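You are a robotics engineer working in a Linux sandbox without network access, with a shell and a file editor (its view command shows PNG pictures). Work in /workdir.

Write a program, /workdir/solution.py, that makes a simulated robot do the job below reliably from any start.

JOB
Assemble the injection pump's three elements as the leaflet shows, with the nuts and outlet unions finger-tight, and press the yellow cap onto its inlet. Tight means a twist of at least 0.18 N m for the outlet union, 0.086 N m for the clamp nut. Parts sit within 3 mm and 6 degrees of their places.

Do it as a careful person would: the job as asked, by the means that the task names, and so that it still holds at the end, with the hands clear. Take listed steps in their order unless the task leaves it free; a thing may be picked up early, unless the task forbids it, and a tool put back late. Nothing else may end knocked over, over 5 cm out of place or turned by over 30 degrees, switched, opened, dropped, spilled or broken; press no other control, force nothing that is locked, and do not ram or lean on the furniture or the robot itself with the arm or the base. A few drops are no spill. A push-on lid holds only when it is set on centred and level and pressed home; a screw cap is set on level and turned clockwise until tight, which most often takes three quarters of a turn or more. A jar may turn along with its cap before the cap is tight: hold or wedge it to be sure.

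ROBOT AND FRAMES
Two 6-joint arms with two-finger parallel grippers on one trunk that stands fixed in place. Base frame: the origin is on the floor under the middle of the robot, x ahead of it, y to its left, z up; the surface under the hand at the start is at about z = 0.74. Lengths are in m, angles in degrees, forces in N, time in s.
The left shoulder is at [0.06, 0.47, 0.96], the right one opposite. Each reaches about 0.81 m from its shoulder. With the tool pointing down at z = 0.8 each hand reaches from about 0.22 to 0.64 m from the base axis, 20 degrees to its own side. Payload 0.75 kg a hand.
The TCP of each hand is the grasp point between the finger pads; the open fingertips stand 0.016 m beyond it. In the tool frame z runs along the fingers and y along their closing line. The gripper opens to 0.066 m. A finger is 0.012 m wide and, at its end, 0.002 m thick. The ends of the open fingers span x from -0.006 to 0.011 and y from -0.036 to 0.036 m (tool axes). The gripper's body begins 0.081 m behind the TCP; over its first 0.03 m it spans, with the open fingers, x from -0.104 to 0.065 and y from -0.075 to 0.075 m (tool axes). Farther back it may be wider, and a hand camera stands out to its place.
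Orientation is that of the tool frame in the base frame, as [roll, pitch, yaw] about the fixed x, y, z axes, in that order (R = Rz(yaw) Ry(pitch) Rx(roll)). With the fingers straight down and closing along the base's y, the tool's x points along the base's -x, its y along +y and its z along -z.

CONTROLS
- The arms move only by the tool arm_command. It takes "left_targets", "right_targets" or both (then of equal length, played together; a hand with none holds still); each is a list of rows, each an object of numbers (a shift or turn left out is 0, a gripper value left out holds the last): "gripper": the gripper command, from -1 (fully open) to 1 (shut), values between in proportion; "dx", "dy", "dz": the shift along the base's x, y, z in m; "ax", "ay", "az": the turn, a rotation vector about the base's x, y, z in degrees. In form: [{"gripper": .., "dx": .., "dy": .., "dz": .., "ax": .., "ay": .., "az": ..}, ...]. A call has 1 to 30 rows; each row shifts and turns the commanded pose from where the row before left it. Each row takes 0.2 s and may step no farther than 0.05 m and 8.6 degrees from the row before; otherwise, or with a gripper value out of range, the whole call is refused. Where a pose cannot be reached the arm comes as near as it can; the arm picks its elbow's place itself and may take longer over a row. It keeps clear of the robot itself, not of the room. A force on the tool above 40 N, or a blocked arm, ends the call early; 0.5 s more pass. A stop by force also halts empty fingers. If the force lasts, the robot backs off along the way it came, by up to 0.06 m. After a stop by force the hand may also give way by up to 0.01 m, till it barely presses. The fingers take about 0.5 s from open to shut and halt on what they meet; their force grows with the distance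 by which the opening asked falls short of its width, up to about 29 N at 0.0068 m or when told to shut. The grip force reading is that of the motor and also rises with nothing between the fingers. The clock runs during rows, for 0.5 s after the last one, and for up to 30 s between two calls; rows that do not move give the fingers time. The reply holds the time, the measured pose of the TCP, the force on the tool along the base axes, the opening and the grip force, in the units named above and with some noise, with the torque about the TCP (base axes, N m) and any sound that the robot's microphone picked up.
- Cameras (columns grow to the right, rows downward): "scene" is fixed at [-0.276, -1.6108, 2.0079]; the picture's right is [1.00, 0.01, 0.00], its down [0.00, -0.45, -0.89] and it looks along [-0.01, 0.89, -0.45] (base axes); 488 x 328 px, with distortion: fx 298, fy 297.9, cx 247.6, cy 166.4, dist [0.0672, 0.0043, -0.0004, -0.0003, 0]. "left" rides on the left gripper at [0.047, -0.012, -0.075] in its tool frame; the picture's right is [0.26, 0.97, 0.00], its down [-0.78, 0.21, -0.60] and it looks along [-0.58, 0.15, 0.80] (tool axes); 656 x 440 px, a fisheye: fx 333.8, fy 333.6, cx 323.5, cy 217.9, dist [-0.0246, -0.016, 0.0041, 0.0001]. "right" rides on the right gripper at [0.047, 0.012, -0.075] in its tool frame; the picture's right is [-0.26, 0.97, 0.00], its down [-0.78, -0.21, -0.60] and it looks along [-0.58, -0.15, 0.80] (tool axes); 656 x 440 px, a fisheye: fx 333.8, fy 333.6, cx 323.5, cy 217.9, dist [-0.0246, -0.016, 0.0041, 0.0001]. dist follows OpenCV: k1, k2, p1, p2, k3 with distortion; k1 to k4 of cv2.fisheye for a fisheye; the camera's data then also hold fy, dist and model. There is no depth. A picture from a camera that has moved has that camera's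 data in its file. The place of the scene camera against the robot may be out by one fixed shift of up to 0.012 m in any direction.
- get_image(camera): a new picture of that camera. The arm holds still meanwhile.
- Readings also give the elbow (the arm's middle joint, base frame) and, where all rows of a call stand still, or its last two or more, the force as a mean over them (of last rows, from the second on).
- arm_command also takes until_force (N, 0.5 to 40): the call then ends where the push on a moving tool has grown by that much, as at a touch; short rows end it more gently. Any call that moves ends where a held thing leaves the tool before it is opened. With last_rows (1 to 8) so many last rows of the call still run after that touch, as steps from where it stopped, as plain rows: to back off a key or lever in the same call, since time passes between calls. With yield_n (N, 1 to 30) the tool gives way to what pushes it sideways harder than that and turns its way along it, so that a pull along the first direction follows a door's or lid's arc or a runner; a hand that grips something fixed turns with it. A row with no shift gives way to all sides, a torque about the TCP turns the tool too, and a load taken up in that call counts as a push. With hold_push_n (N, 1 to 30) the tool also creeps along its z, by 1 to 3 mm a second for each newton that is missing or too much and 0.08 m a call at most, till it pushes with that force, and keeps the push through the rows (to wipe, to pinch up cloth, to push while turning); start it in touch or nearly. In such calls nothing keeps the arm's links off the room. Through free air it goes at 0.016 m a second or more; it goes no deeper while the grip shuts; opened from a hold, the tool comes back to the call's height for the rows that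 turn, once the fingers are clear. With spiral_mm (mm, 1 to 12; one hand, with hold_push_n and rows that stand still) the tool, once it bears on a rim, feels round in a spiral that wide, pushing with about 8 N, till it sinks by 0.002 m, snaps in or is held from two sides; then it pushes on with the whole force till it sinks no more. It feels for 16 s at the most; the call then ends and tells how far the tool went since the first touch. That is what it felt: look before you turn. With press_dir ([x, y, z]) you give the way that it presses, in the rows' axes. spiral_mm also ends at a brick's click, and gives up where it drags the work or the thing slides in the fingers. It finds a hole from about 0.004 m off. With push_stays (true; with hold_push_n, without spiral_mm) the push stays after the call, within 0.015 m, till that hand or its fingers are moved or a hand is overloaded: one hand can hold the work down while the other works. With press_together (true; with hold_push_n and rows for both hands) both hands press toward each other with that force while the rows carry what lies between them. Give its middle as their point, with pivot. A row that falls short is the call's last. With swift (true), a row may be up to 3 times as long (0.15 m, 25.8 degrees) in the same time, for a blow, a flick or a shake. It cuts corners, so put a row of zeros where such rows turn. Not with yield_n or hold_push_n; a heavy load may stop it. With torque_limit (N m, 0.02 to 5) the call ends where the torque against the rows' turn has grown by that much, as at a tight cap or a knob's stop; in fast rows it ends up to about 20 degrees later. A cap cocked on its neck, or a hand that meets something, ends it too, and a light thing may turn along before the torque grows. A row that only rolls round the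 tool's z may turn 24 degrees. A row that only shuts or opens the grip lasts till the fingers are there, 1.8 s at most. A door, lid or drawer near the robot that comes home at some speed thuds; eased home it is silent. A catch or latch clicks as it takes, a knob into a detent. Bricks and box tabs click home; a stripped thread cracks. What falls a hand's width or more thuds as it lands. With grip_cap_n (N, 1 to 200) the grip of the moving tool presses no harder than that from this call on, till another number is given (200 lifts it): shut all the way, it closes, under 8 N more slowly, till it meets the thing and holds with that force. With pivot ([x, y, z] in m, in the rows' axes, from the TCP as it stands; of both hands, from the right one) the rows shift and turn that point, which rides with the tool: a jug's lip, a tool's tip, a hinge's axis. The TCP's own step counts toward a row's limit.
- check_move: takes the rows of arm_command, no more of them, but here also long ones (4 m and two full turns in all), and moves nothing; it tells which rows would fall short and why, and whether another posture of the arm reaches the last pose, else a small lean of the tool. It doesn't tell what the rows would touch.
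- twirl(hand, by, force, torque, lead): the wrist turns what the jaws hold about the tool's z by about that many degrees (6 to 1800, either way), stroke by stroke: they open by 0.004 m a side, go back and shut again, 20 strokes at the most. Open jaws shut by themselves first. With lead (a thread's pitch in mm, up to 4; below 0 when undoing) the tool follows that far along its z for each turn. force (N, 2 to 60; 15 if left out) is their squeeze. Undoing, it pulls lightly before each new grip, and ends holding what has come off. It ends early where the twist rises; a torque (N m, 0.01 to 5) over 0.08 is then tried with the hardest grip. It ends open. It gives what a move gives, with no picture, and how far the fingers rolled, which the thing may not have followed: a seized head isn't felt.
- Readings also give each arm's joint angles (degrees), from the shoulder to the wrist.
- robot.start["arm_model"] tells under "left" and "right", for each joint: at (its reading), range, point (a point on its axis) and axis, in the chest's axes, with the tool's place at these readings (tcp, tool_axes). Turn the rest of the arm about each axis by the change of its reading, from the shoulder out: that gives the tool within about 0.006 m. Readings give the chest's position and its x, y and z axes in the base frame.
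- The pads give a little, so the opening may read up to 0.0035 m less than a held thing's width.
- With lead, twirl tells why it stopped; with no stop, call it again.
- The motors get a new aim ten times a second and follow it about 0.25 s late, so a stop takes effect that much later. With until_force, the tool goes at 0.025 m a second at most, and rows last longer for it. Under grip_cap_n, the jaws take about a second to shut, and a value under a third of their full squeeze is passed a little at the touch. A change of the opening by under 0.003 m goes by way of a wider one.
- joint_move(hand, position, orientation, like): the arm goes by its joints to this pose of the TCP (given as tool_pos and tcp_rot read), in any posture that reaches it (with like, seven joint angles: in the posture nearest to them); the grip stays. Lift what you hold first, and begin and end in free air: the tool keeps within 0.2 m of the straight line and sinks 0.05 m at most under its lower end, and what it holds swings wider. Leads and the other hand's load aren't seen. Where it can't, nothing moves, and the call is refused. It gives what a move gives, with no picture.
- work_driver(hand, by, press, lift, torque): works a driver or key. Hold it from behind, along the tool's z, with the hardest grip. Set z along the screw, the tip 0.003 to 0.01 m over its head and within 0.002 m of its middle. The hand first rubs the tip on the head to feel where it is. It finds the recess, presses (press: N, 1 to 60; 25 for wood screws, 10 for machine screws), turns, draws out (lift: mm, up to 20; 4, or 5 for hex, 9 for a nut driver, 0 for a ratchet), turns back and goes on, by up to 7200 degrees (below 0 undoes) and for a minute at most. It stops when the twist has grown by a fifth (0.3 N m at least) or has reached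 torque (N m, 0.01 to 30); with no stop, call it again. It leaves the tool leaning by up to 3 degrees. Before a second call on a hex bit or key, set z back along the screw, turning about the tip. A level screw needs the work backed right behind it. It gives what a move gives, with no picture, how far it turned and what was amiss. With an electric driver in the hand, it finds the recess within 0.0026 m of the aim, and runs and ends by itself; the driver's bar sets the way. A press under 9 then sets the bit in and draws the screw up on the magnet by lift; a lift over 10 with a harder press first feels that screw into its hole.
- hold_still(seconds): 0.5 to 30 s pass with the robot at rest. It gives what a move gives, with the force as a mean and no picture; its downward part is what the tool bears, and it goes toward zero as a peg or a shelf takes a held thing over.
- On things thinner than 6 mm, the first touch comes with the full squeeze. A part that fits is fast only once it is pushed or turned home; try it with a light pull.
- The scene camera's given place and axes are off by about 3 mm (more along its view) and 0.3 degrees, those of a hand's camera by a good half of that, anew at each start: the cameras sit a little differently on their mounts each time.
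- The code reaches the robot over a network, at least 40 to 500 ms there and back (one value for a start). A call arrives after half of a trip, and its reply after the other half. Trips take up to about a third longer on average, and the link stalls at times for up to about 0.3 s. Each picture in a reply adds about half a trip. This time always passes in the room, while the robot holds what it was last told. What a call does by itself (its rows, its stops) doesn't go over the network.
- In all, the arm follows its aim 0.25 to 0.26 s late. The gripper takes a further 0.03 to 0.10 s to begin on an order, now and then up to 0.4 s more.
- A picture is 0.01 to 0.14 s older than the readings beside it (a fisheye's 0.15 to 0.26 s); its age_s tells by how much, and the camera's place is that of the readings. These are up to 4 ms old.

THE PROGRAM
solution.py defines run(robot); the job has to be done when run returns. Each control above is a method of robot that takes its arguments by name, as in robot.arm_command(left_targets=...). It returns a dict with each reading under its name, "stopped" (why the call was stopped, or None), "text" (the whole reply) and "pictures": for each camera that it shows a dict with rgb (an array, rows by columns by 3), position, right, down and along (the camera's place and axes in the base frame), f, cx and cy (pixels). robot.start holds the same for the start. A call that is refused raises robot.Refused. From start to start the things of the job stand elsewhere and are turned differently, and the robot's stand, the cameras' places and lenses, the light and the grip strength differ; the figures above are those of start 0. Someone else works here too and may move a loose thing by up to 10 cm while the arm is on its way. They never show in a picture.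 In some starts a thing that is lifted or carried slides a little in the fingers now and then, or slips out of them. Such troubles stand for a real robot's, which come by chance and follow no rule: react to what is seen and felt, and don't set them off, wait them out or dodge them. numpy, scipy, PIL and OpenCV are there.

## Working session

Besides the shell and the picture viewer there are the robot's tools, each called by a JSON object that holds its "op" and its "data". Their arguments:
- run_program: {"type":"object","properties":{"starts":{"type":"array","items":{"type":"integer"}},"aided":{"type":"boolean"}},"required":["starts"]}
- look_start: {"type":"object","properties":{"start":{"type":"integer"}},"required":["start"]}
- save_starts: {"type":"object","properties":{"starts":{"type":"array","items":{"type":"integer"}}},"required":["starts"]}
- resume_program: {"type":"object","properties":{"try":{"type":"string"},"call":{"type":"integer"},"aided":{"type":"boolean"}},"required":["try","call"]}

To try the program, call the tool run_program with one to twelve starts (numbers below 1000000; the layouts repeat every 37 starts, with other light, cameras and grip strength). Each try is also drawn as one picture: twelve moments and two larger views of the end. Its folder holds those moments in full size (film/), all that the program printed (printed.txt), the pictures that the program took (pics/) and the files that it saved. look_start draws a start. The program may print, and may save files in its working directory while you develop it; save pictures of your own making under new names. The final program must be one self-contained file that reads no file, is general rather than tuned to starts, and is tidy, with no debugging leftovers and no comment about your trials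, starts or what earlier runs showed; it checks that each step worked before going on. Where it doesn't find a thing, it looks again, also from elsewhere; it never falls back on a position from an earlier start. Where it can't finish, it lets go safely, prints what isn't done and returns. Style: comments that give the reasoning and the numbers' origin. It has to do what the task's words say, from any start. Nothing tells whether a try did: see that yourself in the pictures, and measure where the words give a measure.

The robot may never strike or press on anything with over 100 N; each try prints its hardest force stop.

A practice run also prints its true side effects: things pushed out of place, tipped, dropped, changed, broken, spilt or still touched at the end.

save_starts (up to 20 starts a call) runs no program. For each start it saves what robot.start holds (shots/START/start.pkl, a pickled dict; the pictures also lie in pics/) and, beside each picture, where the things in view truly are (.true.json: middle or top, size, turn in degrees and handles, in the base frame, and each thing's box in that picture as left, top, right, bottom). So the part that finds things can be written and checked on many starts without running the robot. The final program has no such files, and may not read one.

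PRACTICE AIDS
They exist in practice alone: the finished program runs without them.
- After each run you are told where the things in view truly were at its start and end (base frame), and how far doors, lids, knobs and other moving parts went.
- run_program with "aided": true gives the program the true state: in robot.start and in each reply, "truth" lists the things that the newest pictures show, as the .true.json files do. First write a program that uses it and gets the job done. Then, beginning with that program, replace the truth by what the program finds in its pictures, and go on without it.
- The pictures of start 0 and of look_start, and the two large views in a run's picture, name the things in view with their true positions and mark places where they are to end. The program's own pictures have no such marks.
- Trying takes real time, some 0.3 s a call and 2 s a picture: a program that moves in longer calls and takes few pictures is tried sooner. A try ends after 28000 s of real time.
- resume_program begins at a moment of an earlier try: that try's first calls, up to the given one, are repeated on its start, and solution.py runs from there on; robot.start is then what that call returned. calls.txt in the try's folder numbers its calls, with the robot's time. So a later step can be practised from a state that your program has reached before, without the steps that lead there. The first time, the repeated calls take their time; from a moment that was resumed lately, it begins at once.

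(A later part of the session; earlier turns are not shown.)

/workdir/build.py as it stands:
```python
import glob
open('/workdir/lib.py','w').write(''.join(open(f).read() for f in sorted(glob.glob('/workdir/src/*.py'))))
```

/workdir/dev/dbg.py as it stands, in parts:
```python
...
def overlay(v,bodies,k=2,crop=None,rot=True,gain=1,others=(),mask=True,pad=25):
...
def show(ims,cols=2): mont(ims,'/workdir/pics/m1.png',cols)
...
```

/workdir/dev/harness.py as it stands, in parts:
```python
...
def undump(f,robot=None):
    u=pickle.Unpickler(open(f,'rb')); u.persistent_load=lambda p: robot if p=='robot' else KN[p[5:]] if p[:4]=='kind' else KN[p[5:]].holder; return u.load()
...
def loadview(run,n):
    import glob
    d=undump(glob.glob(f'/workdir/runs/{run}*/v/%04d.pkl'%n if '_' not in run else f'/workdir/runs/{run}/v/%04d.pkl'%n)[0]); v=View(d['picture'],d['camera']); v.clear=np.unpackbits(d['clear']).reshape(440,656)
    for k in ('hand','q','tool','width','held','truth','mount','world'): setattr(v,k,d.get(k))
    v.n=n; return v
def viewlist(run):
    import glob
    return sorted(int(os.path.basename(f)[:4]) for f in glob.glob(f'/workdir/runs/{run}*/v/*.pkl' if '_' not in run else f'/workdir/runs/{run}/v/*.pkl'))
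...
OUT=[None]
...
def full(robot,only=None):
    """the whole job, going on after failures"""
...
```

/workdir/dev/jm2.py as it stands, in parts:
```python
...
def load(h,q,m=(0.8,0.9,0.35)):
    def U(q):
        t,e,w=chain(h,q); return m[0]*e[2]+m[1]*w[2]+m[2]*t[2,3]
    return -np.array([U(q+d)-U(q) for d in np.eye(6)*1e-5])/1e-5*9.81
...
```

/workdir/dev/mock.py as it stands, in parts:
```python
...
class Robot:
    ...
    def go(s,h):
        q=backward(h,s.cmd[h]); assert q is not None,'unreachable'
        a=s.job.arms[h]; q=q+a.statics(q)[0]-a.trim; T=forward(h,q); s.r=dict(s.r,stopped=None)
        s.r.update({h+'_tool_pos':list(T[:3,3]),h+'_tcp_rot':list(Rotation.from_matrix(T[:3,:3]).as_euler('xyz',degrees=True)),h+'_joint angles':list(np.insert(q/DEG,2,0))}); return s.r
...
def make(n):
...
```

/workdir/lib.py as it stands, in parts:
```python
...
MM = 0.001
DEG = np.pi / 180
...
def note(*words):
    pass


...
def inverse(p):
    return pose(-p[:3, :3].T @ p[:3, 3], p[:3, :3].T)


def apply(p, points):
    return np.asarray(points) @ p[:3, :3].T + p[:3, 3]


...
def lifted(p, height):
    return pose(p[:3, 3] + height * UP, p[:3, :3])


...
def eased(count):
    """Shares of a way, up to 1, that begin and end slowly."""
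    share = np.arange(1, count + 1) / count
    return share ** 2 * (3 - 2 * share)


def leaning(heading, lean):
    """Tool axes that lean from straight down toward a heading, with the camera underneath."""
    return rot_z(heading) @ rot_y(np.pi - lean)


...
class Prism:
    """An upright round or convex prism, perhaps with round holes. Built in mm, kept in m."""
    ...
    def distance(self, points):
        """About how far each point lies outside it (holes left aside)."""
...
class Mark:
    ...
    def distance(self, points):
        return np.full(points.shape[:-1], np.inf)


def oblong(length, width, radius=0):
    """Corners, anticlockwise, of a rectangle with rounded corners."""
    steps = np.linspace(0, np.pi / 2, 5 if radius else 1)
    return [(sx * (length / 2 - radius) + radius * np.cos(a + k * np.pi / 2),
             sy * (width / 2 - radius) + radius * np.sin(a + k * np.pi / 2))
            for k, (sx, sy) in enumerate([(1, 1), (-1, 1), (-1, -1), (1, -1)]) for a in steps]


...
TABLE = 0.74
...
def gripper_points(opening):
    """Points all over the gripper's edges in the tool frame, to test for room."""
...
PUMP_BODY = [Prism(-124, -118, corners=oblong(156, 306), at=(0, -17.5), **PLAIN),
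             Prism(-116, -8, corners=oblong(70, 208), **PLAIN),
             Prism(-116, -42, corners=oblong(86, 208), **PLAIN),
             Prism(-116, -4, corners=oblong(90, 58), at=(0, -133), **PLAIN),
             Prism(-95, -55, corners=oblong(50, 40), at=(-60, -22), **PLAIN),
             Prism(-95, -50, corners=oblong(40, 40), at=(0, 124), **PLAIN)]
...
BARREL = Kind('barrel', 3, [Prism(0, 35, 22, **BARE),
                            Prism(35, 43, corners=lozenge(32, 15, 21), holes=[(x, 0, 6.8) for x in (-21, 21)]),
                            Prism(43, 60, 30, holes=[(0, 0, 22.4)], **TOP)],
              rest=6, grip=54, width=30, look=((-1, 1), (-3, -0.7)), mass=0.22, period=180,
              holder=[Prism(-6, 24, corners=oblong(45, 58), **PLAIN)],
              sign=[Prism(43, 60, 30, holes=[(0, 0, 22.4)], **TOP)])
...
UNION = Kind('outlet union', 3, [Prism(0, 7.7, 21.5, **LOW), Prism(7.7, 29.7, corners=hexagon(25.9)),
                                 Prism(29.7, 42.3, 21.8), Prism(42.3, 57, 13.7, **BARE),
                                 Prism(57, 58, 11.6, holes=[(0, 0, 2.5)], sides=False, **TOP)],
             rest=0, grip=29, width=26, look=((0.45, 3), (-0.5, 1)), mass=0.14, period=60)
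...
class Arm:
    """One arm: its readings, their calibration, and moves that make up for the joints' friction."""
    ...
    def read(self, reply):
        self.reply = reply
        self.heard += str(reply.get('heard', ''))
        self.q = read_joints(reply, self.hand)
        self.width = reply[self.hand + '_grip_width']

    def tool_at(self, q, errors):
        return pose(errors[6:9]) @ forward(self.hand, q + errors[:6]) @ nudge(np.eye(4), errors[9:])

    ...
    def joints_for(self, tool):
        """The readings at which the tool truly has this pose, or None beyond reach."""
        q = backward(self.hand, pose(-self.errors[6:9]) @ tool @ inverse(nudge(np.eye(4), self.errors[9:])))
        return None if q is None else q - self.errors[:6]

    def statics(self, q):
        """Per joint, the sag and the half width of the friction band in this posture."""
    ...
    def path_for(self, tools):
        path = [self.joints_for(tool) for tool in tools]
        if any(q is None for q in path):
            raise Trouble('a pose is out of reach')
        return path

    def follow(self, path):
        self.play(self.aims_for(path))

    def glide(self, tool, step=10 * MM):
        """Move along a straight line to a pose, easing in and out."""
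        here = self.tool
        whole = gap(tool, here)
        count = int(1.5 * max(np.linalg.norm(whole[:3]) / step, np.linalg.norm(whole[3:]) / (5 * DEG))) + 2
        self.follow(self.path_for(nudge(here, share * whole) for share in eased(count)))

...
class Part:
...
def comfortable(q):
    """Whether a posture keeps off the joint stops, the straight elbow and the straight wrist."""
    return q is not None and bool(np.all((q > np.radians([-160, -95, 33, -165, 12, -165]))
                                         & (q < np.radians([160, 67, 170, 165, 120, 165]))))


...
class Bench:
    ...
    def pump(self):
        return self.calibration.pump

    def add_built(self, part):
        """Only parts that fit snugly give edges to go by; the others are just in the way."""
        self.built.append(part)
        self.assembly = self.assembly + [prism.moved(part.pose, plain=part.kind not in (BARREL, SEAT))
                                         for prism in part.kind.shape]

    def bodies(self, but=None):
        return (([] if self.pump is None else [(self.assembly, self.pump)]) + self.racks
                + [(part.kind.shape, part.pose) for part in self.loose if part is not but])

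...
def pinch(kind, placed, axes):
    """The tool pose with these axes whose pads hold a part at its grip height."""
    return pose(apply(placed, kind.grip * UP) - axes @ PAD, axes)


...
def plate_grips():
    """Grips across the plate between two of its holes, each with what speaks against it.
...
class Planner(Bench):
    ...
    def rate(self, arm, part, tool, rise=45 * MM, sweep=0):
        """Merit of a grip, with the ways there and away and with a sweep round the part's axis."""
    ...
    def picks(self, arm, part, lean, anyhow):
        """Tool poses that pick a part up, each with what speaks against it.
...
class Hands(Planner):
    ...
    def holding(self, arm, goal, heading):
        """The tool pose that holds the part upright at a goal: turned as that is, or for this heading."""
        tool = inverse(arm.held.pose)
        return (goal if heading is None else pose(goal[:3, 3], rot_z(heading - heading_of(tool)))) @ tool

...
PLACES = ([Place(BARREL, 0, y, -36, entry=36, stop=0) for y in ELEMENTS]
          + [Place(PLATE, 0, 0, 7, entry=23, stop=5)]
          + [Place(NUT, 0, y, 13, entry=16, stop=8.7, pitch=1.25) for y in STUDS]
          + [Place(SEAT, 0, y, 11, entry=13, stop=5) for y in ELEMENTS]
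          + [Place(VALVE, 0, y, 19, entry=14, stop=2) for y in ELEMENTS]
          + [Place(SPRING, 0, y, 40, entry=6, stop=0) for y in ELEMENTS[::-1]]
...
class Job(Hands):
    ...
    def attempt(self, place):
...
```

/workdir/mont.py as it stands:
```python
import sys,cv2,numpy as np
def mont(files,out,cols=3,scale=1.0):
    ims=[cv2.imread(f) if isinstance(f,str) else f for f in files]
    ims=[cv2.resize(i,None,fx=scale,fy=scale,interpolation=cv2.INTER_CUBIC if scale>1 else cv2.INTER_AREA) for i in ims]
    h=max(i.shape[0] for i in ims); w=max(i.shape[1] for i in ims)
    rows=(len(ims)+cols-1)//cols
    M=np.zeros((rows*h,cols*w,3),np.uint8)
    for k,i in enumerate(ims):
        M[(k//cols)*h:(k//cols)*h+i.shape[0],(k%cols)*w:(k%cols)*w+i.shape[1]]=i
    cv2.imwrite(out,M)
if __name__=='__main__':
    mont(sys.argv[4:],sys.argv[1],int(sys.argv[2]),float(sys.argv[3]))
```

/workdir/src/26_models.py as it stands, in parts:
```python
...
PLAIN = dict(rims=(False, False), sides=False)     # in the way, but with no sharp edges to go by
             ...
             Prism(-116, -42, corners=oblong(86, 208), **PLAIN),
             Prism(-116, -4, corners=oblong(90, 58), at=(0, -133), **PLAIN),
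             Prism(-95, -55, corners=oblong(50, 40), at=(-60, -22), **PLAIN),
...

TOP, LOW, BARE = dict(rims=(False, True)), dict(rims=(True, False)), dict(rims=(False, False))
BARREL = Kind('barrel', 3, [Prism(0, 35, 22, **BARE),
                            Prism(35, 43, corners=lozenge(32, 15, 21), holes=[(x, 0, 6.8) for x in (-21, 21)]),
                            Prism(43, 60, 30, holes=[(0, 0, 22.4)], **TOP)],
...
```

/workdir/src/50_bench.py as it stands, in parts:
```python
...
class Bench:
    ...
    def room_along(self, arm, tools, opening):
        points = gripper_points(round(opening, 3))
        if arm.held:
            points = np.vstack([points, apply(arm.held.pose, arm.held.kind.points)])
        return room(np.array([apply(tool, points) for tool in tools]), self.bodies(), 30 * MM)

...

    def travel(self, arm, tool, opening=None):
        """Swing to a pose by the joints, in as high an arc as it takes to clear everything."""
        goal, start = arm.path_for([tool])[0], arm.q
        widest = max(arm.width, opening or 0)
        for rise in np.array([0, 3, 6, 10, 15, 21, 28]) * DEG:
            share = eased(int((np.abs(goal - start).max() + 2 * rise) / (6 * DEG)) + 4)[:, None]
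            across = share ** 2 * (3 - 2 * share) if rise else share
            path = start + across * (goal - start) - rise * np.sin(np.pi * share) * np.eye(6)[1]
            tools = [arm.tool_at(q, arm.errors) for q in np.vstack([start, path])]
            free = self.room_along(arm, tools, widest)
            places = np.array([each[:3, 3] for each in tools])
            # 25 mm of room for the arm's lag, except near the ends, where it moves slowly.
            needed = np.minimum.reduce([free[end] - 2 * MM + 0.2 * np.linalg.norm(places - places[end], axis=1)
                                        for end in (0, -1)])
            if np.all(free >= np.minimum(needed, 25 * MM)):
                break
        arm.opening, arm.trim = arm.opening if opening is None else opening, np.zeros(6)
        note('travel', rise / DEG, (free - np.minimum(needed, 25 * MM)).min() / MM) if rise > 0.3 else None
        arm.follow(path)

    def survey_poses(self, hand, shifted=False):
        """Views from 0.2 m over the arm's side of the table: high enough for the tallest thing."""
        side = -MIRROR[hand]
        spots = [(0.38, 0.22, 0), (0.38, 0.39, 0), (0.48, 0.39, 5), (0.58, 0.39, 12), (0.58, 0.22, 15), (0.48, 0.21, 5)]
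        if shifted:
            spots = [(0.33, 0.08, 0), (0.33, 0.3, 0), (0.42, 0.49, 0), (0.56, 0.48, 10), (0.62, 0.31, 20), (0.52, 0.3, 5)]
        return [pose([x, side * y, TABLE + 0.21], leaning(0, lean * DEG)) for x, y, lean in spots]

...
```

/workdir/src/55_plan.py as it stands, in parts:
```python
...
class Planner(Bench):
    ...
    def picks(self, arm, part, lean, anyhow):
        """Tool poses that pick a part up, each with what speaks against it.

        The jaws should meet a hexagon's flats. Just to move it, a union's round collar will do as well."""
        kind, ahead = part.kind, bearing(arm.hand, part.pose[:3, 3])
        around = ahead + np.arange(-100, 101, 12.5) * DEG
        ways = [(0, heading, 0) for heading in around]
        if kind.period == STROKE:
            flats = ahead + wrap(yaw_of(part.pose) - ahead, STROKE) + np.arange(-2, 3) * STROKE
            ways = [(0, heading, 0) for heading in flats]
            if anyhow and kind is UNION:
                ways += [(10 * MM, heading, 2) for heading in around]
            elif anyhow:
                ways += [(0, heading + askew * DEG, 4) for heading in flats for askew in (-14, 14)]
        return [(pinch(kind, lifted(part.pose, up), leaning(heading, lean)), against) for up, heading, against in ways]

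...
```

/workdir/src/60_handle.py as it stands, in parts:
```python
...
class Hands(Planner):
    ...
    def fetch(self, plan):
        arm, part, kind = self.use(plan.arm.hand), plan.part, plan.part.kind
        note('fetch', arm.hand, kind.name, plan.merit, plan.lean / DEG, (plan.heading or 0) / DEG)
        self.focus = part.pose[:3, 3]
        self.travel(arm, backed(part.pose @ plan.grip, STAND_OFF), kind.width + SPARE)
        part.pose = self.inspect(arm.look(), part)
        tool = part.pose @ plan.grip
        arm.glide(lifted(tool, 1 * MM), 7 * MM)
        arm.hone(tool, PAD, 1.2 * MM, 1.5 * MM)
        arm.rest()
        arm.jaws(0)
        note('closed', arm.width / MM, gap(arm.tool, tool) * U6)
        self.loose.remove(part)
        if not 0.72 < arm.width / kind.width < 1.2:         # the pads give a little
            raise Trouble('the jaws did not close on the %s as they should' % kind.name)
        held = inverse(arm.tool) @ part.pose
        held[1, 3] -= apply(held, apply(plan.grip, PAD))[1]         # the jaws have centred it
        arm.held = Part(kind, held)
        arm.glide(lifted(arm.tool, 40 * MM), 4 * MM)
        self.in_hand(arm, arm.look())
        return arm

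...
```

```bash
cd /workdir/dev; cat > t31.py <<'EOF'
from mock import *
R,B=make(0); arm=B.arms['right']
for place in PLACES[:3]: B.add_built(Part(place.kind,place.pose))
def worst(tool,op,but=None):
    P=apply(tool,gripper_points(op)); out=[]
    for prisms,placed in B.bodies(but):
        for p in prisms:
            if isinstance(p,Prism):
                d=p.distance(apply(inverse(placed),P)); k=d.argmin(); out.append((round(d[k]*1000,1),(gripper_points(op)[k]*1000).round().tolist(),(apply(inverse(placed),P[k])*1000).round().tolist(),round(p.high*1000)))
    return sorted(out)[:3]
g=next(plate_grips())[0]
for op in (0.044,0.058): print(worst(lifted(B.pump@PLACES[3].pose,0.005)@g,op))
part=[p for p in B.loose if p.kind is UNION][0]
for lean in (35,45,50,55):
    print(lean,np.array([B.rate(arm,part,t) for t,_ in B.picks(arm,part,lean*DEG,True)]).round(1))
    for h in (30,40,50):
        t=pinch(UNION,lifted(part.pose,0.01),leaning(h*DEG,lean*DEG)); q=arm.joints_for(t); print('  ',h,None if q is None else (q/DEG).round(),worst(t,0.04,part)[:1])
EOF
python3 t31.py
```

```text
[(np.float64(1.3), [9.0, 24.0, 15.0], [-22.0, -24.0, 1.0], 0), (np.float64(5.3), [13.0, 25.0, -6.0], [-25.0, -42.0, 12.0], 7), (np.float64(8.0), [14.0, -25.0, -13.0], [23.0, -48.0, 26.0], 24)]
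[(np.float64(0.1), [9.0, 29.0, 15.0], [-28.0, -24.0, 0.0], 0), (np.float64(7.2), [13.0, 32.0, -6.0], [-32.0, -42.0, 11.0], 7), (np.float64(8.1), [9.0, 29.0, 15.0], [-28.0, -24.0, 0.0], -8)]
35 [ -inf  -inf  -inf  -inf  -inf  -inf  -inf  -inf  -inf  -inf  -inf  -inf  -inf -18.7  -inf  -inf  -inf  -inf  -inf  -inf  -inf  -inf]
   30 [29. 66. 38.  1. 41. -1.] [(np.float64(-16.1), [22.0, 75.0, -78.0], [15.0, -124.0, -20.0], -4)]
   40 [ 27.  67.  36.  10.  43. -18.] [(np.float64(-16.1), [22.0, 75.0, -78.0], [11.0, -141.0, -20.0], -4)]
   50 [ 26.  70.  29.  18.  50. -32.] [(np.float64(-8.9), [9.0, 75.0, -78.0], [17.0, -150.0, -13.0], -4)]
45 [ -inf  -inf -25.9  -inf  -inf  -inf  -inf  -inf  -inf  -inf  -inf -29.1 -25.2 -28.5 -18.3  -3.6  -inf  -inf  -inf  -inf  -inf  -inf]
   30 [29. 60. 55.  1. 20. -2.] [(np.float64(-26.6), [20.0, 68.0, -79.0], [10.0, -134.0, -31.0], -4)]
   40 [ 27.  61.  54.  24.  23. -32.] [(np.float64(-19.8), [9.0, 75.0, -78.0], [10.0, -142.0, -24.0], -4)]
   50 [ 24.  63.  49.  36.  31. -51.] [(np.float64(-9.5), [-3.0, 75.0, -78.0], [15.0, -152.0, -15.0], -4)]
50 [ -inf  -inf -27.2  -inf  -inf  -inf  -inf  -inf  -inf  -inf  -inf -28.2 -30.2  -inf -18.6  -4.5  -inf  -inf  -inf  -inf  -inf  -inf]
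   30 [29. 58. 61.  3. 11. -3.] [(np.float64(-26.8), [22.0, 75.0, -78.0], [3.0, -131.0, -40.0], -4)]
   40 [ 26.  59.  59.  41.  16. -48.] [(np.float64(-17.2), [9.0, 75.0, -78.0], [6.0, -145.0, -30.0], -4)]
   50 [ 24.  61.  55.  51.  26. -66.] [(np.float64(-6.8), [-16.0, 75.0, -78.0], [17.0, -151.0, -11.0], -4)]
55 [ -inf  -inf -29.4  -inf  -inf  -inf  -inf  -inf  -inf  -inf  -inf -28.9 -30.6  -inf -17.7  -2.6  -inf  -inf  -inf  -inf  -inf  -inf]
   30 [ 29.  58.  65.  17.   2. -17.] [(np.float64(-28.6), [22.0, 75.0, -78.0], [-0.0, -133.0, -47.0], -4)]
   40 [ 26.  59.  64.  74.  12. -81.] [(np.float64(-19.0), [-3.0, 75.0, -78.0], [9.0, -143.0, -26.0], -4)]
   50 [ 23.  61.  59.  70.  23. -85.] [(np.float64(-6.9), [-22.0, 75.0, -78.0], [15.0, -153.0, -11.0], -4)]
```

```bash
cd /workdir/dev; cat > t31.py <<'EOF'
from mock import *
R,B=make(0); arm=B.arms['right']
for place in PLACES[:3]: B.add_built(Part(place.kind,place.pose))
def worst(tool,op,but=None):
    P=apply(tool,gripper_points(op)); out=[]
    for prisms,placed in B.bodies(but):
        for p in prisms:
            if isinstance(p,Prism):
                d=p.distance(apply(inverse(placed),P)); k=d.argmin(); out.append((float(round(d[k]*1000,1)),(gripper_points(op)[k]*1000).round().tolist(),(apply(inverse(placed),P[k])*1000).round().tolist(),round(p.high*1000)))
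    return sorted(out)[:3]
part=[p for p in B.loose if p.kind is UNION][0]
for lean in (35,40,45,50,55):
    for h in (55,60,65,70):
        t=pinch(UNION,lifted(part.pose,0.01),leaning(h*DEG,lean*DEG)); q=arm.joints_for(t); print(lean,h,None if q is None else (q/DEG).round(),worst(t,0.04,part)[:1])
harness.OUT[0]=None
B.loose=[p for p in B.loose if p.kind is not BARREL]
try: B.attempt(PLACES[3])
except Trouble as e: print(e, worst(B.holding(arm,lifted(B.pump@PLACES[3].pose,0.005),None),round(arm.width,3)))
EOF
python3 t31.py; cd ..; python3 - <<'EOF'
import sys; sys.path[:0]=['/workdir','/workdir/dev']
from harness import *
from dbg import *
import glob
ims=[]
for n in viewlist('010_start0'):
    v=loadview('010_start0',n)
    if v.hand=='right': ims.append((n,v))
R,B=undump('runs/010_start0/ck_survey.pkl')
body=[Prism(p.low/MM,p.high/MM,corners=(p.corners)/MM) for p in PUMP_BODY]
out=[]
for n,v in ims[4:6]+ims[-4:]:
    v.camera=B.arms['right'].tool_at(v.q,B.arms['right'].errors)@B.arms['right'].mount
    out.append(overlay(v,[(body,B.pump)],1,None,mask=False,gain=1.3))
show(out,2)
EOF
```

```text
35 55 [ 25.  74.  21.  21.  55. -38.] [(-3.3, [9.0, 75.0, -78.0], [17.0, -159.0, -13.0], -4)]
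35 60 None [(-1.6, [-3.0, 75.0, -78.0], [23.0, -158.0, -6.0], -4)]
35 65 None [(3.7, [-3.0, 75.0, -78.0], [23.0, -166.0, -6.0], -4)]
35 70 None [(5.8, [-16.0, 75.0, -78.0], [28.0, -164.0, 2.0], -4)]
40 55 [ 24.  68.  37.  29.  44. -46.] [(-6.0, [-3.0, 75.0, -78.0], [19.0, -156.0, -10.0], -4)]
40 60 [ 23.  71.  30.  31.  49. -51.] [(1.8, [-3.0, 75.0, -78.0], [19.0, -164.0, -10.0], -4)]
40 65 [ 22.  77.  17.  31.  58. -53.] [(2.3, [-16.0, 75.0, -78.0], [25.0, -163.0, -2.0], -4)]
40 70 None [(7.3, [-22.0, 75.0, -78.0], [27.0, -166.0, 2.0], -4)]
45 55 [ 23.  65.  45.  39.  36. -57.] [(-2.1, [-16.0, 75.0, -78.0], [20.0, -154.0, -6.0], -4)]
45 60 [ 22.  67.  40.  40.  42. -61.] [(-0.5, [-16.0, 75.0, -78.0], [21.0, -161.0, -6.0], -4)]
45 65 [ 21.  71.  33.  41.  49. -64.] [(4.1, [-22.0, 75.0, -78.0], [23.0, -165.0, -2.0], -4)]
45 70 [ 20.  78.  18.  39.  58. -63.] [(11.1, [-22.0, 75.0, -78.0], [25.0, -173.0, -2.0], -4)]
50 55 [ 23.  63.  51.  52.  31. -70.] [(-3.0, [-16.0, 75.0, -78.0], [17.0, -159.0, -11.0], -4)]
50 60 [ 21.  65.  46.  52.  37. -73.] [(1.7, [-22.0, 75.0, -78.0], [19.0, -164.0, -6.0], -4)]
50 65 [ 20.  69.  40.  51.  44. -74.] [(8.7, [-27.0, 47.0, -58.0], [54.0, -167.0, -15.0], -4)]
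50 70 [ 19.  73.  31.  49.  51. -74.] [(9.9, [-27.0, 47.0, -58.0], [55.0, -172.0, -15.0], -4)]
55 55 [ 22.  63.  56.  68.  29. -86.] [(-1.5, [66.0, 28.0, -105.0], [2.0, 5.0, 55.0], 57)]
55 60 [ 21.  65.  51.  65.  35. -85.] [(4.3, [66.0, 28.0, -105.0], [10.0, -4.0, 55.0], 57)]
55 65 [ 20.  68.  45.  62.  41. -85.] [(10.0, [-27.0, 47.0, -58.0], [51.0, -172.0, -18.0], -4)]
55 70 [ 19.  72.  36.  59.  48. -84.] [(11.4, [-22.0, 47.0, -42.0], [56.0, -168.0, -32.0], -4)]
 plan 3.62
 rpla:3.6/0 fetch right clamp plate 3.62 0.00 0.00
 inspect [0.0 0.0 0.0 0.0 0.0 0.0] 0.70 200 T-
 hone [1.9 -1.4 6.9 0.0 -0.7 0.1]
 hone [-2.6 -0.2 -9.2 0.4 0.6 -0.1]
 hone [4.0 -0.2 13.0 0.4 -1.1 0.0]
 hone [-2.9 -0.2 -10.8 0.4 0.7 -0.1]
 closed 43.15 [-2.9 0.3 -10.1 -0.4 0.9 0.0]
 in hand [0.0 0.0 0.0 0.0 0.0 0.0] 0.70 200 T-
 pump [0.0 0.0 0.0 0.0 0.0 0.0] 0.70 200
 watched [0.0 0.0 0.0 0.0 0.0 0.0] 0.70 T-
the clamp plate sits badly in the jaws [(-6.3, [9.0, 23.0, 15.0], [-21.0, -27.0, -6.0], 0), (-1.7, [13.0, 24.0, -6.0], [-23.0, -45.0, 5.0], 7), (1.7, [9.0, 23.0, 15.0], [-21.0, -27.0, -6.0], -8)]
```

View /workdir/pics/m1.png

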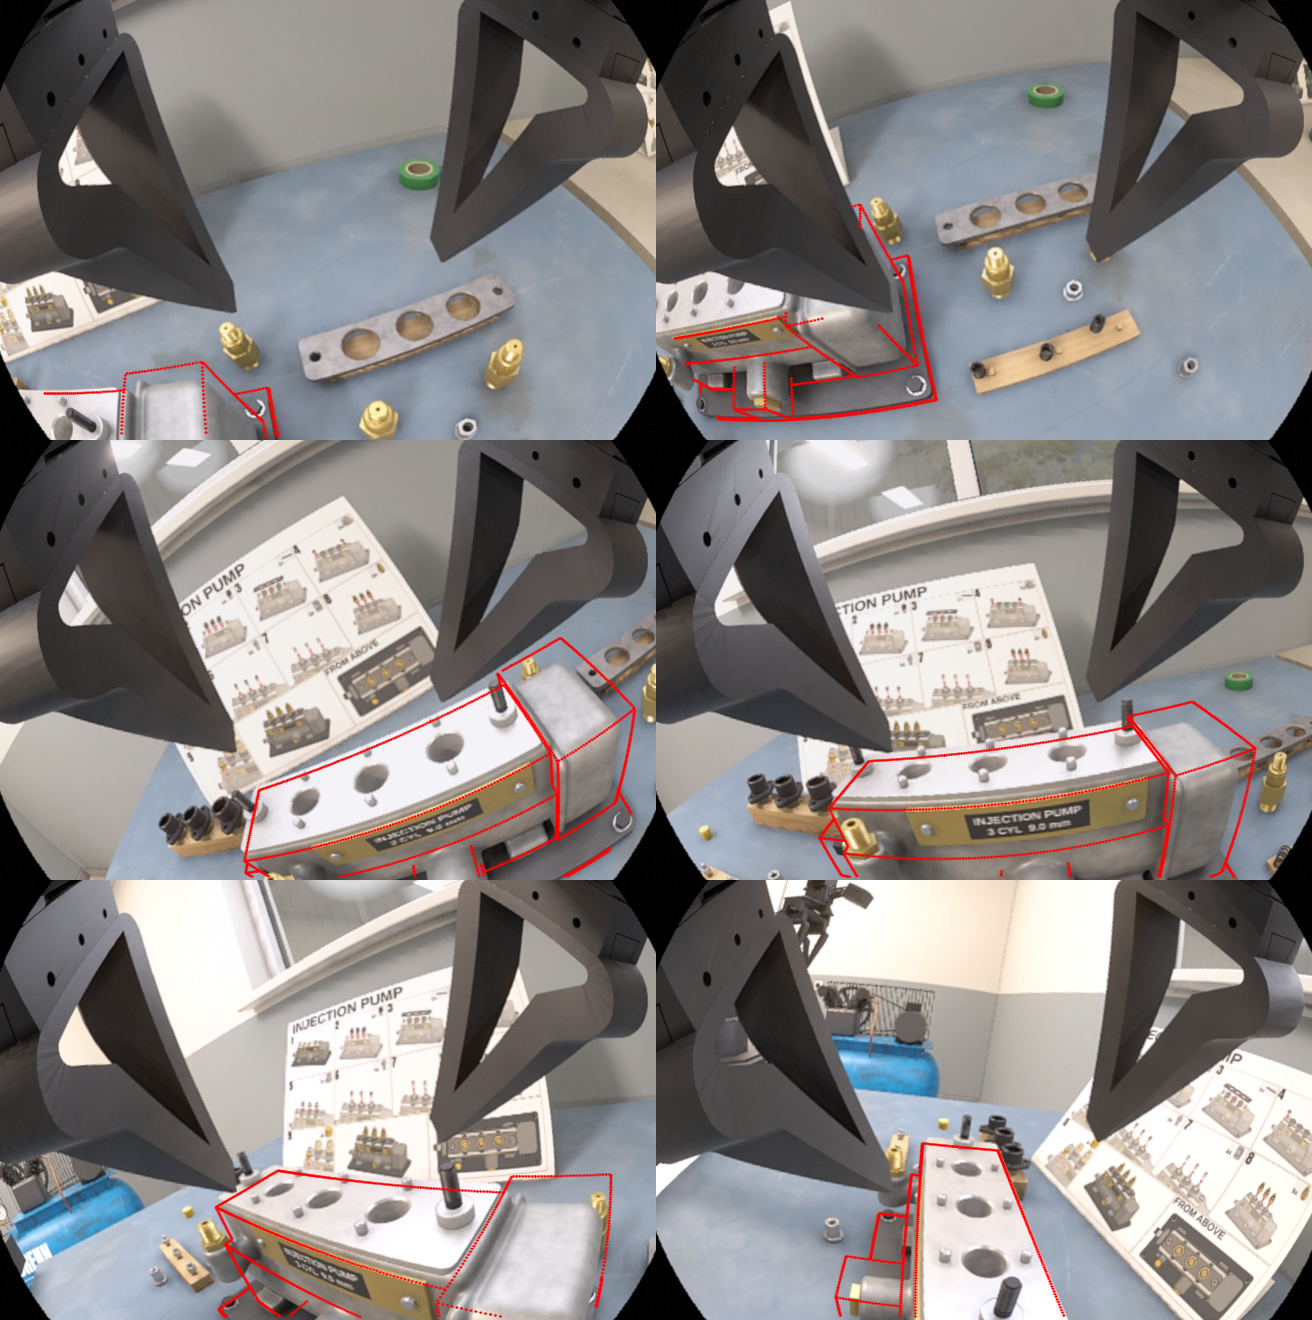

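```bash
cd /workdir; python3 - <<'EOF'
import sys; sys.path[:0]=['/workdir','/workdir/dev']
from harness import *
from dbg import *
ims=[]
for n in viewlist('010_start0'):
    v=loadview('010_start0',n)
    if v.hand=='right': ims.append((n,v))
R,B=undump('runs/010_start0/ck_survey.pkl')
body=[Prism(-116,-12,corners=oblong(88,46,8),at=(0,-127))]
out=[]
for n,v in ims[4:6]+ims[-4:-1]+ims[6:7]:
    v.camera=B.arms['right'].tool_at(v.q,B.arms['right'].errors)@B.arms['right'].mount
    out.append(overlay(v,[(body,B.pump)],2,'auto',mask=False,gain=1.3))
show(out,3)
EOF
```

```text
(no output)
```

View /workdir/pics/m1.png

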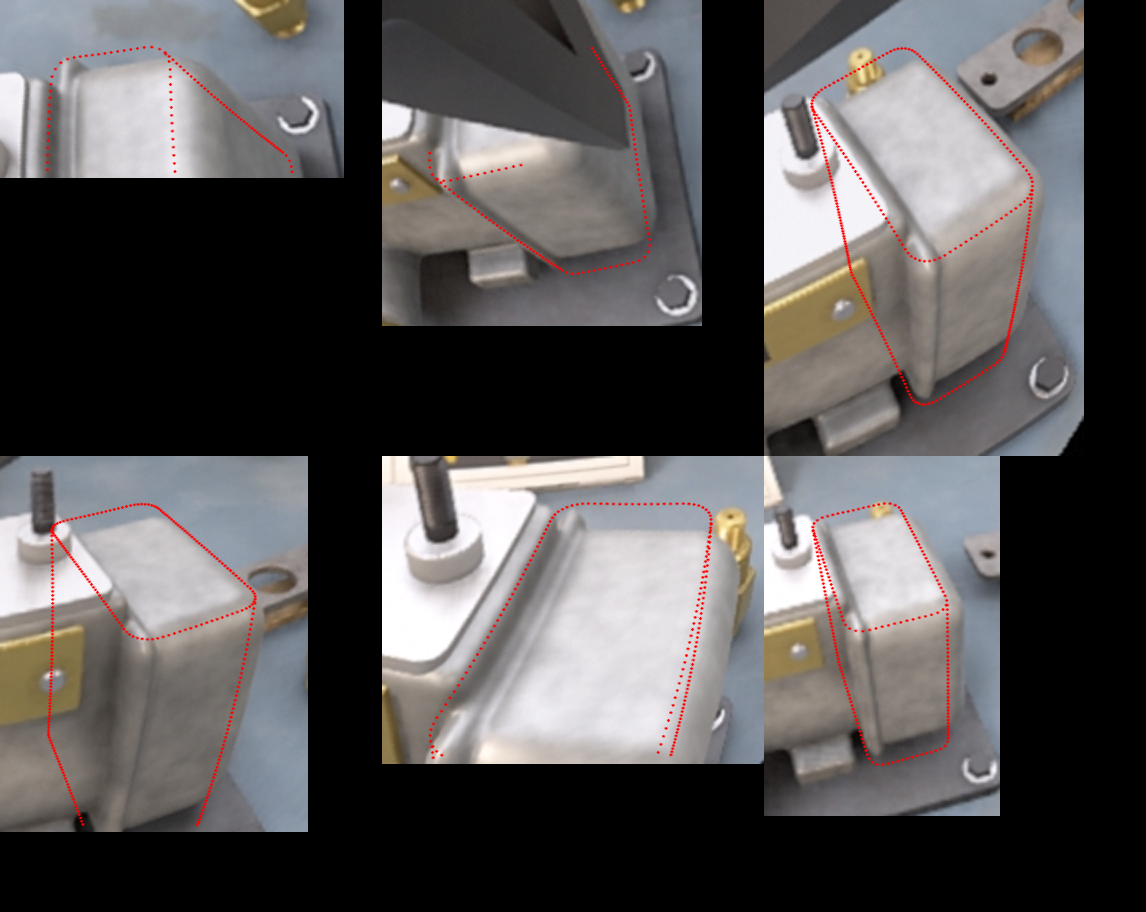

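```bash
cd /workdir; python3 - <<'EOF'
def sub(f,a,b,n=1):
    s=open(f).read(); assert s.count(a)>=1,(f,a); open(f,'w').write(s.replace(a,b,n))
sub('src/26_models.py',"Prism(-116, -4, corners=oblong(90, 58), at=(0, -133), **PLAIN)","Prism(-116, -14, corners=oblong(88, 55), at=(0, -131.5), **PLAIN)")
sub('src/55_plan.py',"""                ways += [(10 * MM, heading, 2) for heading in around]
""","""                ways += [(up * MM, heading, against) for heading in around for up, against in ((10, 2), (23, 4))]
""")
sub('src/55_plan.py',"a union's round collar will do","a union's collar or nipple will do")
sub('src/26_models.py',"""

TOP, LOW, BARE""","""
    def width_at(self, point):
        \"\"\"Its width where the pads are.\"\"\"
        prism = min((prism for prism in self.shape if prism.low < point[2]), key=lambda prism: -prism.low, default=None)
        return 2 * prism.radius if self is UNION and prism.radius else self.width


TOP, LOW, BARE""") if 0 else None
sub('src/60_handle.py',"""        if not 0.72 < arm.width / kind.width < 1.2:         # the pads give a little
""","""        # The pads give a little, and a union may be gripped by its nipple, which is half as wide.
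        if not (0.45 if kind is UNION else 0.72) < arm.width / kind.width < 1.2:
""")
sub('dev/mock.py',"q=q+a.statics(q)[0]-a.trim;","sag,band=a.statics(q); q=q+sag-a.trim; q=np.clip(a.q,q-band,q+band);")
EOF
python3 build.py; (python3 dev/mock.py 0 1 2 3 4 10 11 12 13 14 > /tmp/a.txt 2>&1 &  python3 dev/mock.py 5 6 7 8 9 15 16 17 18 19 > /tmp/b.txt 2>&1; wait); cat /tmp/a.txt /tmp/b.txt | grep . | sed 's/lbar[^|]*|//g; s/lval[^|]*|//g'| cut -c1-420; grep -h travel /tmp/mock*.txt | sort | uniq -c | sort -rn | head
```

```text
# 0 []    rpla:3.6/0 | rnut:7.7/30 | rnut:12.1/15 lnut:11.1/20 | rsea:9.9/40 | lsea:10.3/35 | lsea:10.8/25 |    rspr:6.2/55 | rspr:9.7/50 | rspr:10.1/40 | runi:12.2/15 luni:7.2/35 | runi:9.9/45 | runi:2.0/45 luni:11.0/30 | lcap:11.8/15 | calls 739 32s
# 1 []    rpla:5.3/0 | rnut:7.9/30 | rnut:11.8/15 lnut:11.1/20 | lsea:9.6/45 | lsea:10.1/35 | lsea:10.8/25 |    rspr:6.4/55 | rspr:9.8/50 | rspr:10.1/40 | runi:12.6/15 luni:7.6/35 | runi:9.9/40 | runi:12.5/15 luni:10.7/25 | lcap:11.7/15 | calls 817 37s
# 2 []    rpla:6.6/0 | rnut:8.5/25 | rnut:10.8/15 lnut:11.0/20 | lsea:9.4/45 | lsea:10.3/35 | lsea:9.8/35 |    rspr:7.8/55 | rspr:9.8/45 | rspr:10.1/40 | luni:6.4/35 | runi:9.8/40 | runi:12.8/15 luni:10.4/30 | lcap:11.8/15 | calls 736 26s
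# 3 []    rpla:4.9/0 | rnut:7.7/30 | rnut:10.7/15 lnut:11.1/20 | lsea:9.7/45 | lsea:10.4/35 | lsea:11.2/25 |    rspr:6.2/55 | rspr:9.8/50 | rspr:10.1/40 | luni:7.4/35 | runi:9.6/40 | runi:12.7/15 luni:10.4/30 | lcap:11.8/15 | calls 724 26s
# 4 []    rpla:3.9/0 | rnut:7.4/30 | rnut:10.7/15 lnut:10.5/20 | lsea:9.4/45 | lsea:10.3/35 | lsea:10.5/25 |    rspr:5.6/55 | rspr:9.6/50 | rspr:10.1/40 | runi:12.3/15 luni:5.6/35 | runi:9.7/45 | runi:12.2/15 luni:10.3/30 | lcap:11.8/15 | calls 756 28s
# 10 [('clamp nut', 2), ('delivery spring', 1), ('delivery valve', 2)]    rpla:5.6/0 | lsea:8.7/45 | lsea:10.0/40 | lsea:10.8/30 |  rspr:7.2/55 | rspr:9.7/45 | runi:7.9/50 | runi:10.0/40 | runi:12.9/15 luni:10.2/30 | lcap:10.6/15 | calls 454 14s
# 11 [('dust cap', 1), ('clamp nut', 1), ('delivery valve', 1)]    runi:12.3/15 runi:12.2/15 rpla:7.4/0 | rnut:7.8/25 | lsea:9.6/45 | lsea:10.4/35 | lsea:10.9/25 |   rspr:8.2/55 | rspr:9.8/45 | rspr:10.1/40 | luni:7.1/35 | runi:10.3/35 | luni:10.4/30 | calls 576 18s
# 12 [('dust cap', 1), ('clamp nut', 2)]    rpla:6.0/0 | lsea:9.7/40 | lsea:10.4/30 | lsea:10.8/25 |    rspr:6.9/55 | rspr:9.7/50 | rspr:10.1/40 | runi:12.9/15 luni:8.3/35 | runi:9.9/40 | runi:12.6/15 luni:11.3/25 | calls 505 24s
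# 13 [('dust cap', 1), ('clamp nut', 2)]    runi:12.7/15 runi:13.0/15 rpla:5.2/0 | lsea:9.1/45 | lsea:10.1/35 | lsea:10.8/30 |    rspr:6.8/55 | rspr:9.7/50 | rspr:10.1/40 | luni:5.8/35 | runi:9.5/40 | luni:10.3/30 | calls 525 20s
# 14 [('dust cap', 1), ('valve seat', 1), ('clamp nut', 1)]    rpla:3.6/0 | rnut:7.9/30 | lsea:9.6/45 | lsea:10.1/35 |    rspr:6.1/55 | rspr:9.8/50 | rspr:10.1/40 | runi:12.4/15 luni:7.4/35 | runi:9.9/40 | runi:12.2/15 luni:10.5/25 | calls 602 25s
# 5 []    rpla:5.1/0 | rnut:8.2/30 | rnut:10.5/15 lnut:11.4/15 | lsea:9.8/40 | lsea:10.6/30 | lsea:10.8/25 |    rspr:6.5/55 | rspr:9.7/50 | rspr:10.1/40 | luni:8.6/35 | runi:10.0/40 | runi:13.0/15 luni:11.3/25 | lcap:10.2/15 | calls 720 29s
# 6 []    rpla:4.6/0 | rnut:7.8/30 | rnut:9.9/15 lnut:10.4/20 | lsea:9.1/45 | lsea:10.0/40 | lsea:5.8/30 |    rspr:6.3/55 | rspr:9.8/50 | rspr:10.1/40 | runi:12.5/15 luni:5.4/35 | runi:9.8/40 | runi:11.2/15 luni:10.3/30 | lcap:9.8/20 | calls 736 34s
# 7 []    rpla:6.1/0 | rnut:9.4/30 | rnut:10.4/15 lnut:11.6/15 | lsea:9.9/40 | lsea:10.7/30 | lsea:11.0/25 |    rspr:7.0/55 | rspr:9.7/50 | rspr:10.1/40 | runi:13.0/15 luni:8.5/30 | runi:10.1/40 | runi:12.6/15 luni:11.3/25 | lcap:10.3/15 | calls 730 33s
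# 8 []    runi:12.4/15 rpla:2.8/0 | rnut:7.7/35 | rnut:10.7/15 lnut:10.3/25 | lsea:9.7/45 | lsea:10.2/35 | lsea:10.7/25 |    rspr:4.7/55 | rspr:9.6/50 | rspr:10.1/40 | luni:6.8/35 | runi:9.6/45 | runi:12.9/15 luni:10.4/30 | lcap:11.8/15 | calls 754 28s
# 9 []    rpla:6.9/0 | rnut:8.5/25 | rnut:12.0/15 lnut:11.3/15 | lsea:9.6/45 | lsea:10.2/30 | lsea:10.8/25 |    rspr:7.6/55 | rspr:9.8/45 | rspr:10.1/40 | runi:12.6/15 luni:8.2/35 | runi:9.9/40 | runi:12.2/15 luni:11.2/25 | lcap:10.7/15 | calls 740 30s
# 15 [('valve seat', 1), ('clamp nut', 1), ('delivery valve', 1)]    rpla:5.1/0 | rnut:7.9/30 | lsea:8.9/45 | lsea:10.0/40 |   rspr:6.7/55 | rspr:9.7/50 | rspr:10.2/35 | runi:12.6/15 luni:5.1/35 | runi:10.0/40 | runi:12.5/15 luni:10.2/30 | lcap:10.1/15 | calls 595 20s
# 16 [('dust cap', 1), ('clamp nut', 1), ('delivery spring', 1)]    rpla:6.2/0 | rnut:7.9/30 | rsea:10.1/40 | lsea:10.4/35 | lsea:11.2/25 |    rspr:7.2/55 | rspr:9.7/45 | runi:7.9/50 | runi:10.3/40 | runi:12.1/15 luni:10.8/25 | calls 613 20s
# 17 [('dust cap', 1), ('clamp nut', 2)]    rpla:6.0/0 | lsea:9.6/45 | lsea:10.3/35 | lsea:11.2/25 |    rspr:7.1/55 | rspr:9.7/50 | rspr:10.2/35 | runi:12.6/15 luni:7.5/35 | runi:10.3/40 | runi:12.1/15 luni:10.6/25 | calls 508 24s
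# 18 [('dust cap', 1), ('valve seat', 1), ('delivery valve', 1)]    rpla:4.8/0 | rnut:7.6/30 | rnut:10.9/15 lnut:11.1/20 | lsea:9.6/45 | lsea:10.4/35 |   rspr:6.4/55 | rspr:9.7/50 | rspr:10.1/40 | runi:12.9/15 luni:6.5/35 | runi:10.0/40 | runi:7.0/55 luni:10.3/30 | calls 689 26s
# 19 [('dust cap', 1), ('clamp nut', 1), ('delivery spring', 1)]    rpla:6.1/0 | rnut:8.0/30 | lsea:9.8/40 | lsea:10.3/30 | lsea:10.8/25 |    rspr:7.0/55 | rspr:9.7/45 | luni:8.6/35 | runi:9.3/40 | runi:12.6/15 luni:11.3/25 | calls 587 21s
      1  travel 28.00 -8.97
      1  travel 28.00 -5.90
      1  travel 28.00 -4.50
      1  travel 28.00 -2.26
      1  travel 28.00 -10.16
      1  travel 28.00 -0.13
      1  travel 28.00 -0.0449
      1  travel 21.00 4.79
      1  travel 21.00 4.63
      1  travel 21.00 2.00
```

```bash
cd /workdir; grep -h -B3 -A1 "travel 28.00 -[1-9]" /tmp/mock*.txt | cut -c1-100 | head -40; python3 - <<'EOF'
s=open('src/50_bench.py').read()
a=s.index("    def travel("); b=s.index("    def survey_poses")
s=s[:a]+'''    def travel(self, arm, tool, opening=None):
        """Swing to a pose by the joints, in as high an arc as it takes to clear everything."""
        goal, start, arcs = arm.path_for([tool])[0], arm.q, []
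        for rise in np.array([0, 3, 6, 10, 15, 21, 28]) * DEG:
            share = eased(int((np.abs(goal - start).max() + 2 * rise) / (6 * DEG)) + 4)[:, None]
            across = share ** 2 * (3 - 2 * share) if rise else share
            path = start + across * (goal - start) - rise * np.sin(np.pi * share) * np.eye(6)[1]
            tools = [arm.tool_at(q, arm.errors) for q in np.vstack([start, path])]
            free = self.room_along(arm, tools, max(arm.width, opening or 0))
            places = np.array([each[:3, 3] for each in tools])
            # 25 mm of room for the arm's lag, except near the ends, where it moves slowly.
            needed = np.minimum.reduce([free[end] - 2 * MM + 0.2 * np.linalg.norm(places - places[end], axis=1)
                                        for end in (0, -1)])
            arcs.append(((free - np.minimum(needed, 25 * MM)).min(), path))
            if arcs[-1][0] >= 0:
                break
        spare, path = max(arcs, key=lambda arc: arc[0])
        note('travel short of room', spare / MM) if spare < 0 else None
        arm.opening, arm.trim = arm.opening if opening is None else opening, np.zeros(6)
        arm.follow(path)

'''+s[b:]
open('src/50_bench.py','w').write(s)
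EOF
python3 build.py
```

```text
 hone [0.1 0.0 -1.0 0.0 0.0 0.0]
 closed 14.76 [-0.1 0.0 1.0 0.0 0.0 0.0]
 in hand [0.0 0.0 0.0 0.0 0.0 0.0] 0.70 200 T-
 travel 28.00 -10.16
 in hand [0.0 0.0 0.0 0.0 0.0 0.0] 0.70 200 T-
--
 hone [0.1 0.0 -0.9 0.0 0.0 0.0]
 closed 25.27 [-0.1 0.0 0.9 0.0 0.0 0.0]
 in hand [0.0 0.0 0.0 0.0 0.0 0.0] 0.70 200 T-
 travel 28.00 -2.26
 in hand [0.0 0.0 0.0 0.0 0.0 0.0] 0.70 200 T-
--
 hone [0.1 0.0 -1.0 0.0 0.0 0.0]
 closed 14.58 [-0.1 0.0 1.0 0.0 0.0 0.0]
 in hand [0.0 0.0 0.0 0.0 0.0 0.0] 0.70 200 T-
 travel 28.00 -4.50
 in hand [0.0 0.0 0.0 0.0 0.0 0.0] 0.70 200 T-
--
 hone [0.1 0.0 -1.0 0.0 0.0 0.0]
 closed 14.95 [-0.1 0.0 1.0 0.0 0.0 0.0]
 in hand [0.0 0.0 0.0 0.0 0.0 0.0] 0.70 200 T-
 travel 28.00 -8.97
 in hand [0.0 0.0 0.0 0.0 0.0 0.0] 0.70 200 T-
--
 hone [0.1 0.0 -0.9 0.0 0.0 0.0]
 closed 14.97 [-0.1 0.0 0.9 0.0 0.0 0.0]
 in hand [0.0 0.0 0.0 0.0 0.0 0.0] 0.70 200 T-
 travel 28.00 -5.90
 in hand [0.0 0.0 0.0 0.0 0.0 0.0] 0.70 200 T-
```

```bash
cd /workdir; python3 - <<'EOF'
def sub(f,a,b,n=1):
    s=open(f).read(); assert s.count(a)>=1,(f,a); open(f,'w').write(s.replace(a,b,n))
sub('src/50_bench.py',"""        note('travel short""","""        higher = lifted(arm.tool, 50 * MM)
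        if spare < 0 and higher[2, 3] < TABLE + 0.2 and comfortable(arm.joints_for(higher)):
            arm.glide(higher)
            return self.travel(arm, tool, opening)
        note('travel short""")
EOF
python3 build.py; python3 dev/mock.py 0 | tail -1 | cut -c1-300; grep -h "short" /tmp/mock0.txt; cat > solution.py <<'EOF'
import sys; sys.path[:0]=['/workdir','/workdir/dev']
from harness import *
def run(robot): full(robot,only=[18])
EOF
python3 -c "
from lib import *
print([(k,p.name) for k,p in enumerate(PLACES)])"
```

```text
# 0 [] lbar:9.8/45 | lbar:10.9/35 | lbar:11.6/25 | rpla:3.6/0 | rnut:7.7/30 | rnut:12.1/15 lnut:11.1/20 | rsea:9.9/40 | lsea:10.3/35 | lsea:10.8/25 | lval:7.0/40 | lval:8.0/30 | lval:9.2/25 | rspr:6.2/55 | rspr:9.7/50 | rspr:10.1/40 | runi:12.2/15 luni:7.2/35 | runi:9.9/45 | runi:2.0/45 luni:11.0/30
[(0, 'barrel at y = -50 mm'), (1, 'barrel at y = 0 mm'), (2, 'barrel at y = 50 mm'), (3, 'clamp plate'), (4, 'clamp nut at y = -90 mm'), (5, 'clamp nut at y = 90 mm'), (6, 'valve seat at y = -50 mm'), (7, 'valve seat at y = 0 mm'), (8, 'valve seat at y = 50 mm'), (9, 'delivery valve at y = -50 mm'), (10, 'delivery valve at y = 0 mm'), (11, 'delivery valve at y = 50 mm'), (12, 'delivery spring at y = 50 mm'), (13, 'delivery spring at y = 0 mm'), (14, 'delivery spring at y = -50 mm'), (15, 'outlet union at y = 0 mm'), (16, 'outlet union at y = -50 mm'), (17, 'outlet union at y = 50 mm'), (18, 'dust cap')]
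```

{"op": "resume_program", "data": {"try": "010_start0", "call": 75, "aided": true}}

```text
start 0: the program crashed; ended at 157 s after 0 calls; force stops 0; side effects: none; picture: runs/036_start0/film.png
truly, at the start (base frame, m): flanged barrel middle [0.65, 0.363, 0.776], turned -90.0 degrees; valve seat middle [0.453, 0.29, 0.751], turned -72.0 degrees; delivery valve middle [0.495, 0.353, 0.759], turned -90.0 degrees; delivery spring middle [0.498, -0.182, 0.755], turned -103.0 degrees; flanged barrel middle [0.65, 0.305, 0.776], turned -90.0 degrees; valve seat middle [0.529, 0.255, 0.751], turned -97.0 degrees; delivery valve middle [0.495, 0.295, 0.759], turned -90.0 degrees; delivery spring middle [0.495, -0.239, 0.755], turned -89.0 degrees; flanged barrel middle [0.65, 0.247, 0.776], turned -90.0 degrees; valve seat middle [0.443, 0.117, 0.751], turned -79.0 degrees; delivery valve middle [0.495, 0.237, 0.759], turned -90.0 degrees; delivery spring middle [0.503, -0.289, 0.755], turned -84.0 degrees; clamp plate middle [0.65, -0.28, 0.759], turned -90.0 degrees; outlet union middle [0.676, -0.125, 0.769], turned -80.0 degrees; outlet union middle [0.575, -0.222, 0.769], turned -90.0 degrees; outlet union middle [0.578, -0.331, 0.769], turned -101.0 degrees
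truly, at the end (base frame, m): flanged barrel middle [0.65, 0.363, 0.776], turned -90.0 degrees; delivery valve middle [0.495, 0.353, 0.759], turned -90.0 degrees; delivery spring middle [0.498, -0.182, 0.755], turned -103.0 degrees; flanged barrel middle [0.65, 0.305, 0.776], turned -90.0 degrees; valve seat middle [0.529, 0.255, 0.751], turned -97.0 degrees; delivery spring middle [0.495, -0.239, 0.755], turned -89.0 degrees; flanged barrel middle [0.65, 0.247, 0.776], turned -90.0 degrees; valve seat middle [0.443, 0.117, 0.751], turned -79.0 degrees; delivery valve middle [0.495, 0.237, 0.759], turned -90.0 degrees; delivery spring middle [0.503, -0.289, 0.755], turned -84.0 degrees; clamp plate middle [0.65, -0.28, 0.759], turned -90.0 degrees; outlet union middle [0.676, -0.125, 0.769], turned -80.0 degrees; outlet union middle [0.575, -0.222, 0.769], turned -90.0 degrees; outlet union middle [0.578, -0.331, 0.769], turned -101.0 degrees; clamp nut middle [0.546, -0.285, 0.746], turned -73.0 degrees; clamp nut middle [0.431, -0.354, 0.746], turned -76.0 degrees
resumed from 010_start0/ck_survey.pkl 0.9
Traceback (most recent call last):
  File "solution.py", line 3, in run
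    def run(robot): full(robot,only=[18])
                    ~~~~^^^^^^^^^^^^^^^^^
  File "/workdir/dev/harness.py", line 97, in full
    OUT[0]=open('notes.txt','w'); R,B,name=resume(robot); failed=[]
                                           ~~~~~~^^^^^^^
  File "/workdir/dev/harness.py", line 53, in resume
    for k,v in Job(R).__dict__.items(): job.__dict__.setdefault(k,v)
               ~~~^^^
  File "/workdir/lib.py", line 1053, in __init__
    self.arms = {hand: Arm(robot, hand) for hand in HANDS}
                       ~~~^^^^^^^^^^^^^
  File "/workdir/lib.py", line 619, in __init__
    self.read_mount = inverse(forward(hand, self.q)) @ read_camera(robot.start['pictures'][hand])
                                                                   ~~~~~~~~~~~~~~~~~~~~~~~^^^^^^
KeyError: 'left'
```

```bash
cd /workdir; grep -v "== ck" runs/036_start0/notes.txt
```

```text
(no output)
```

```bash
cd /workdir; python3 - <<'EOF'
s=open('dev/harness.py').read()
s=s.replace("""    for k,v in Job(R).__dict__.items(): job.__dict__.setdefault(k,v)
    for a in job.arms.values():
        for k,v in Arm(R,a.hand).__dict__.items(): a.__dict__.setdefault(k,v)
""","""    class Z: start=pickle.load(open('/workdir/shots/0/start.pkl','rb'))
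    for k,v in Job(Z).__dict__.items(): job.__dict__.setdefault(k,v)
    for a in job.arms.values():
        for k,v in Arm(Z,a.hand).__dict__.items(): a.__dict__.setdefault(k,v)
""")
open('dev/harness.py','w').write(s)
EOF
```

```text
(no output)
```

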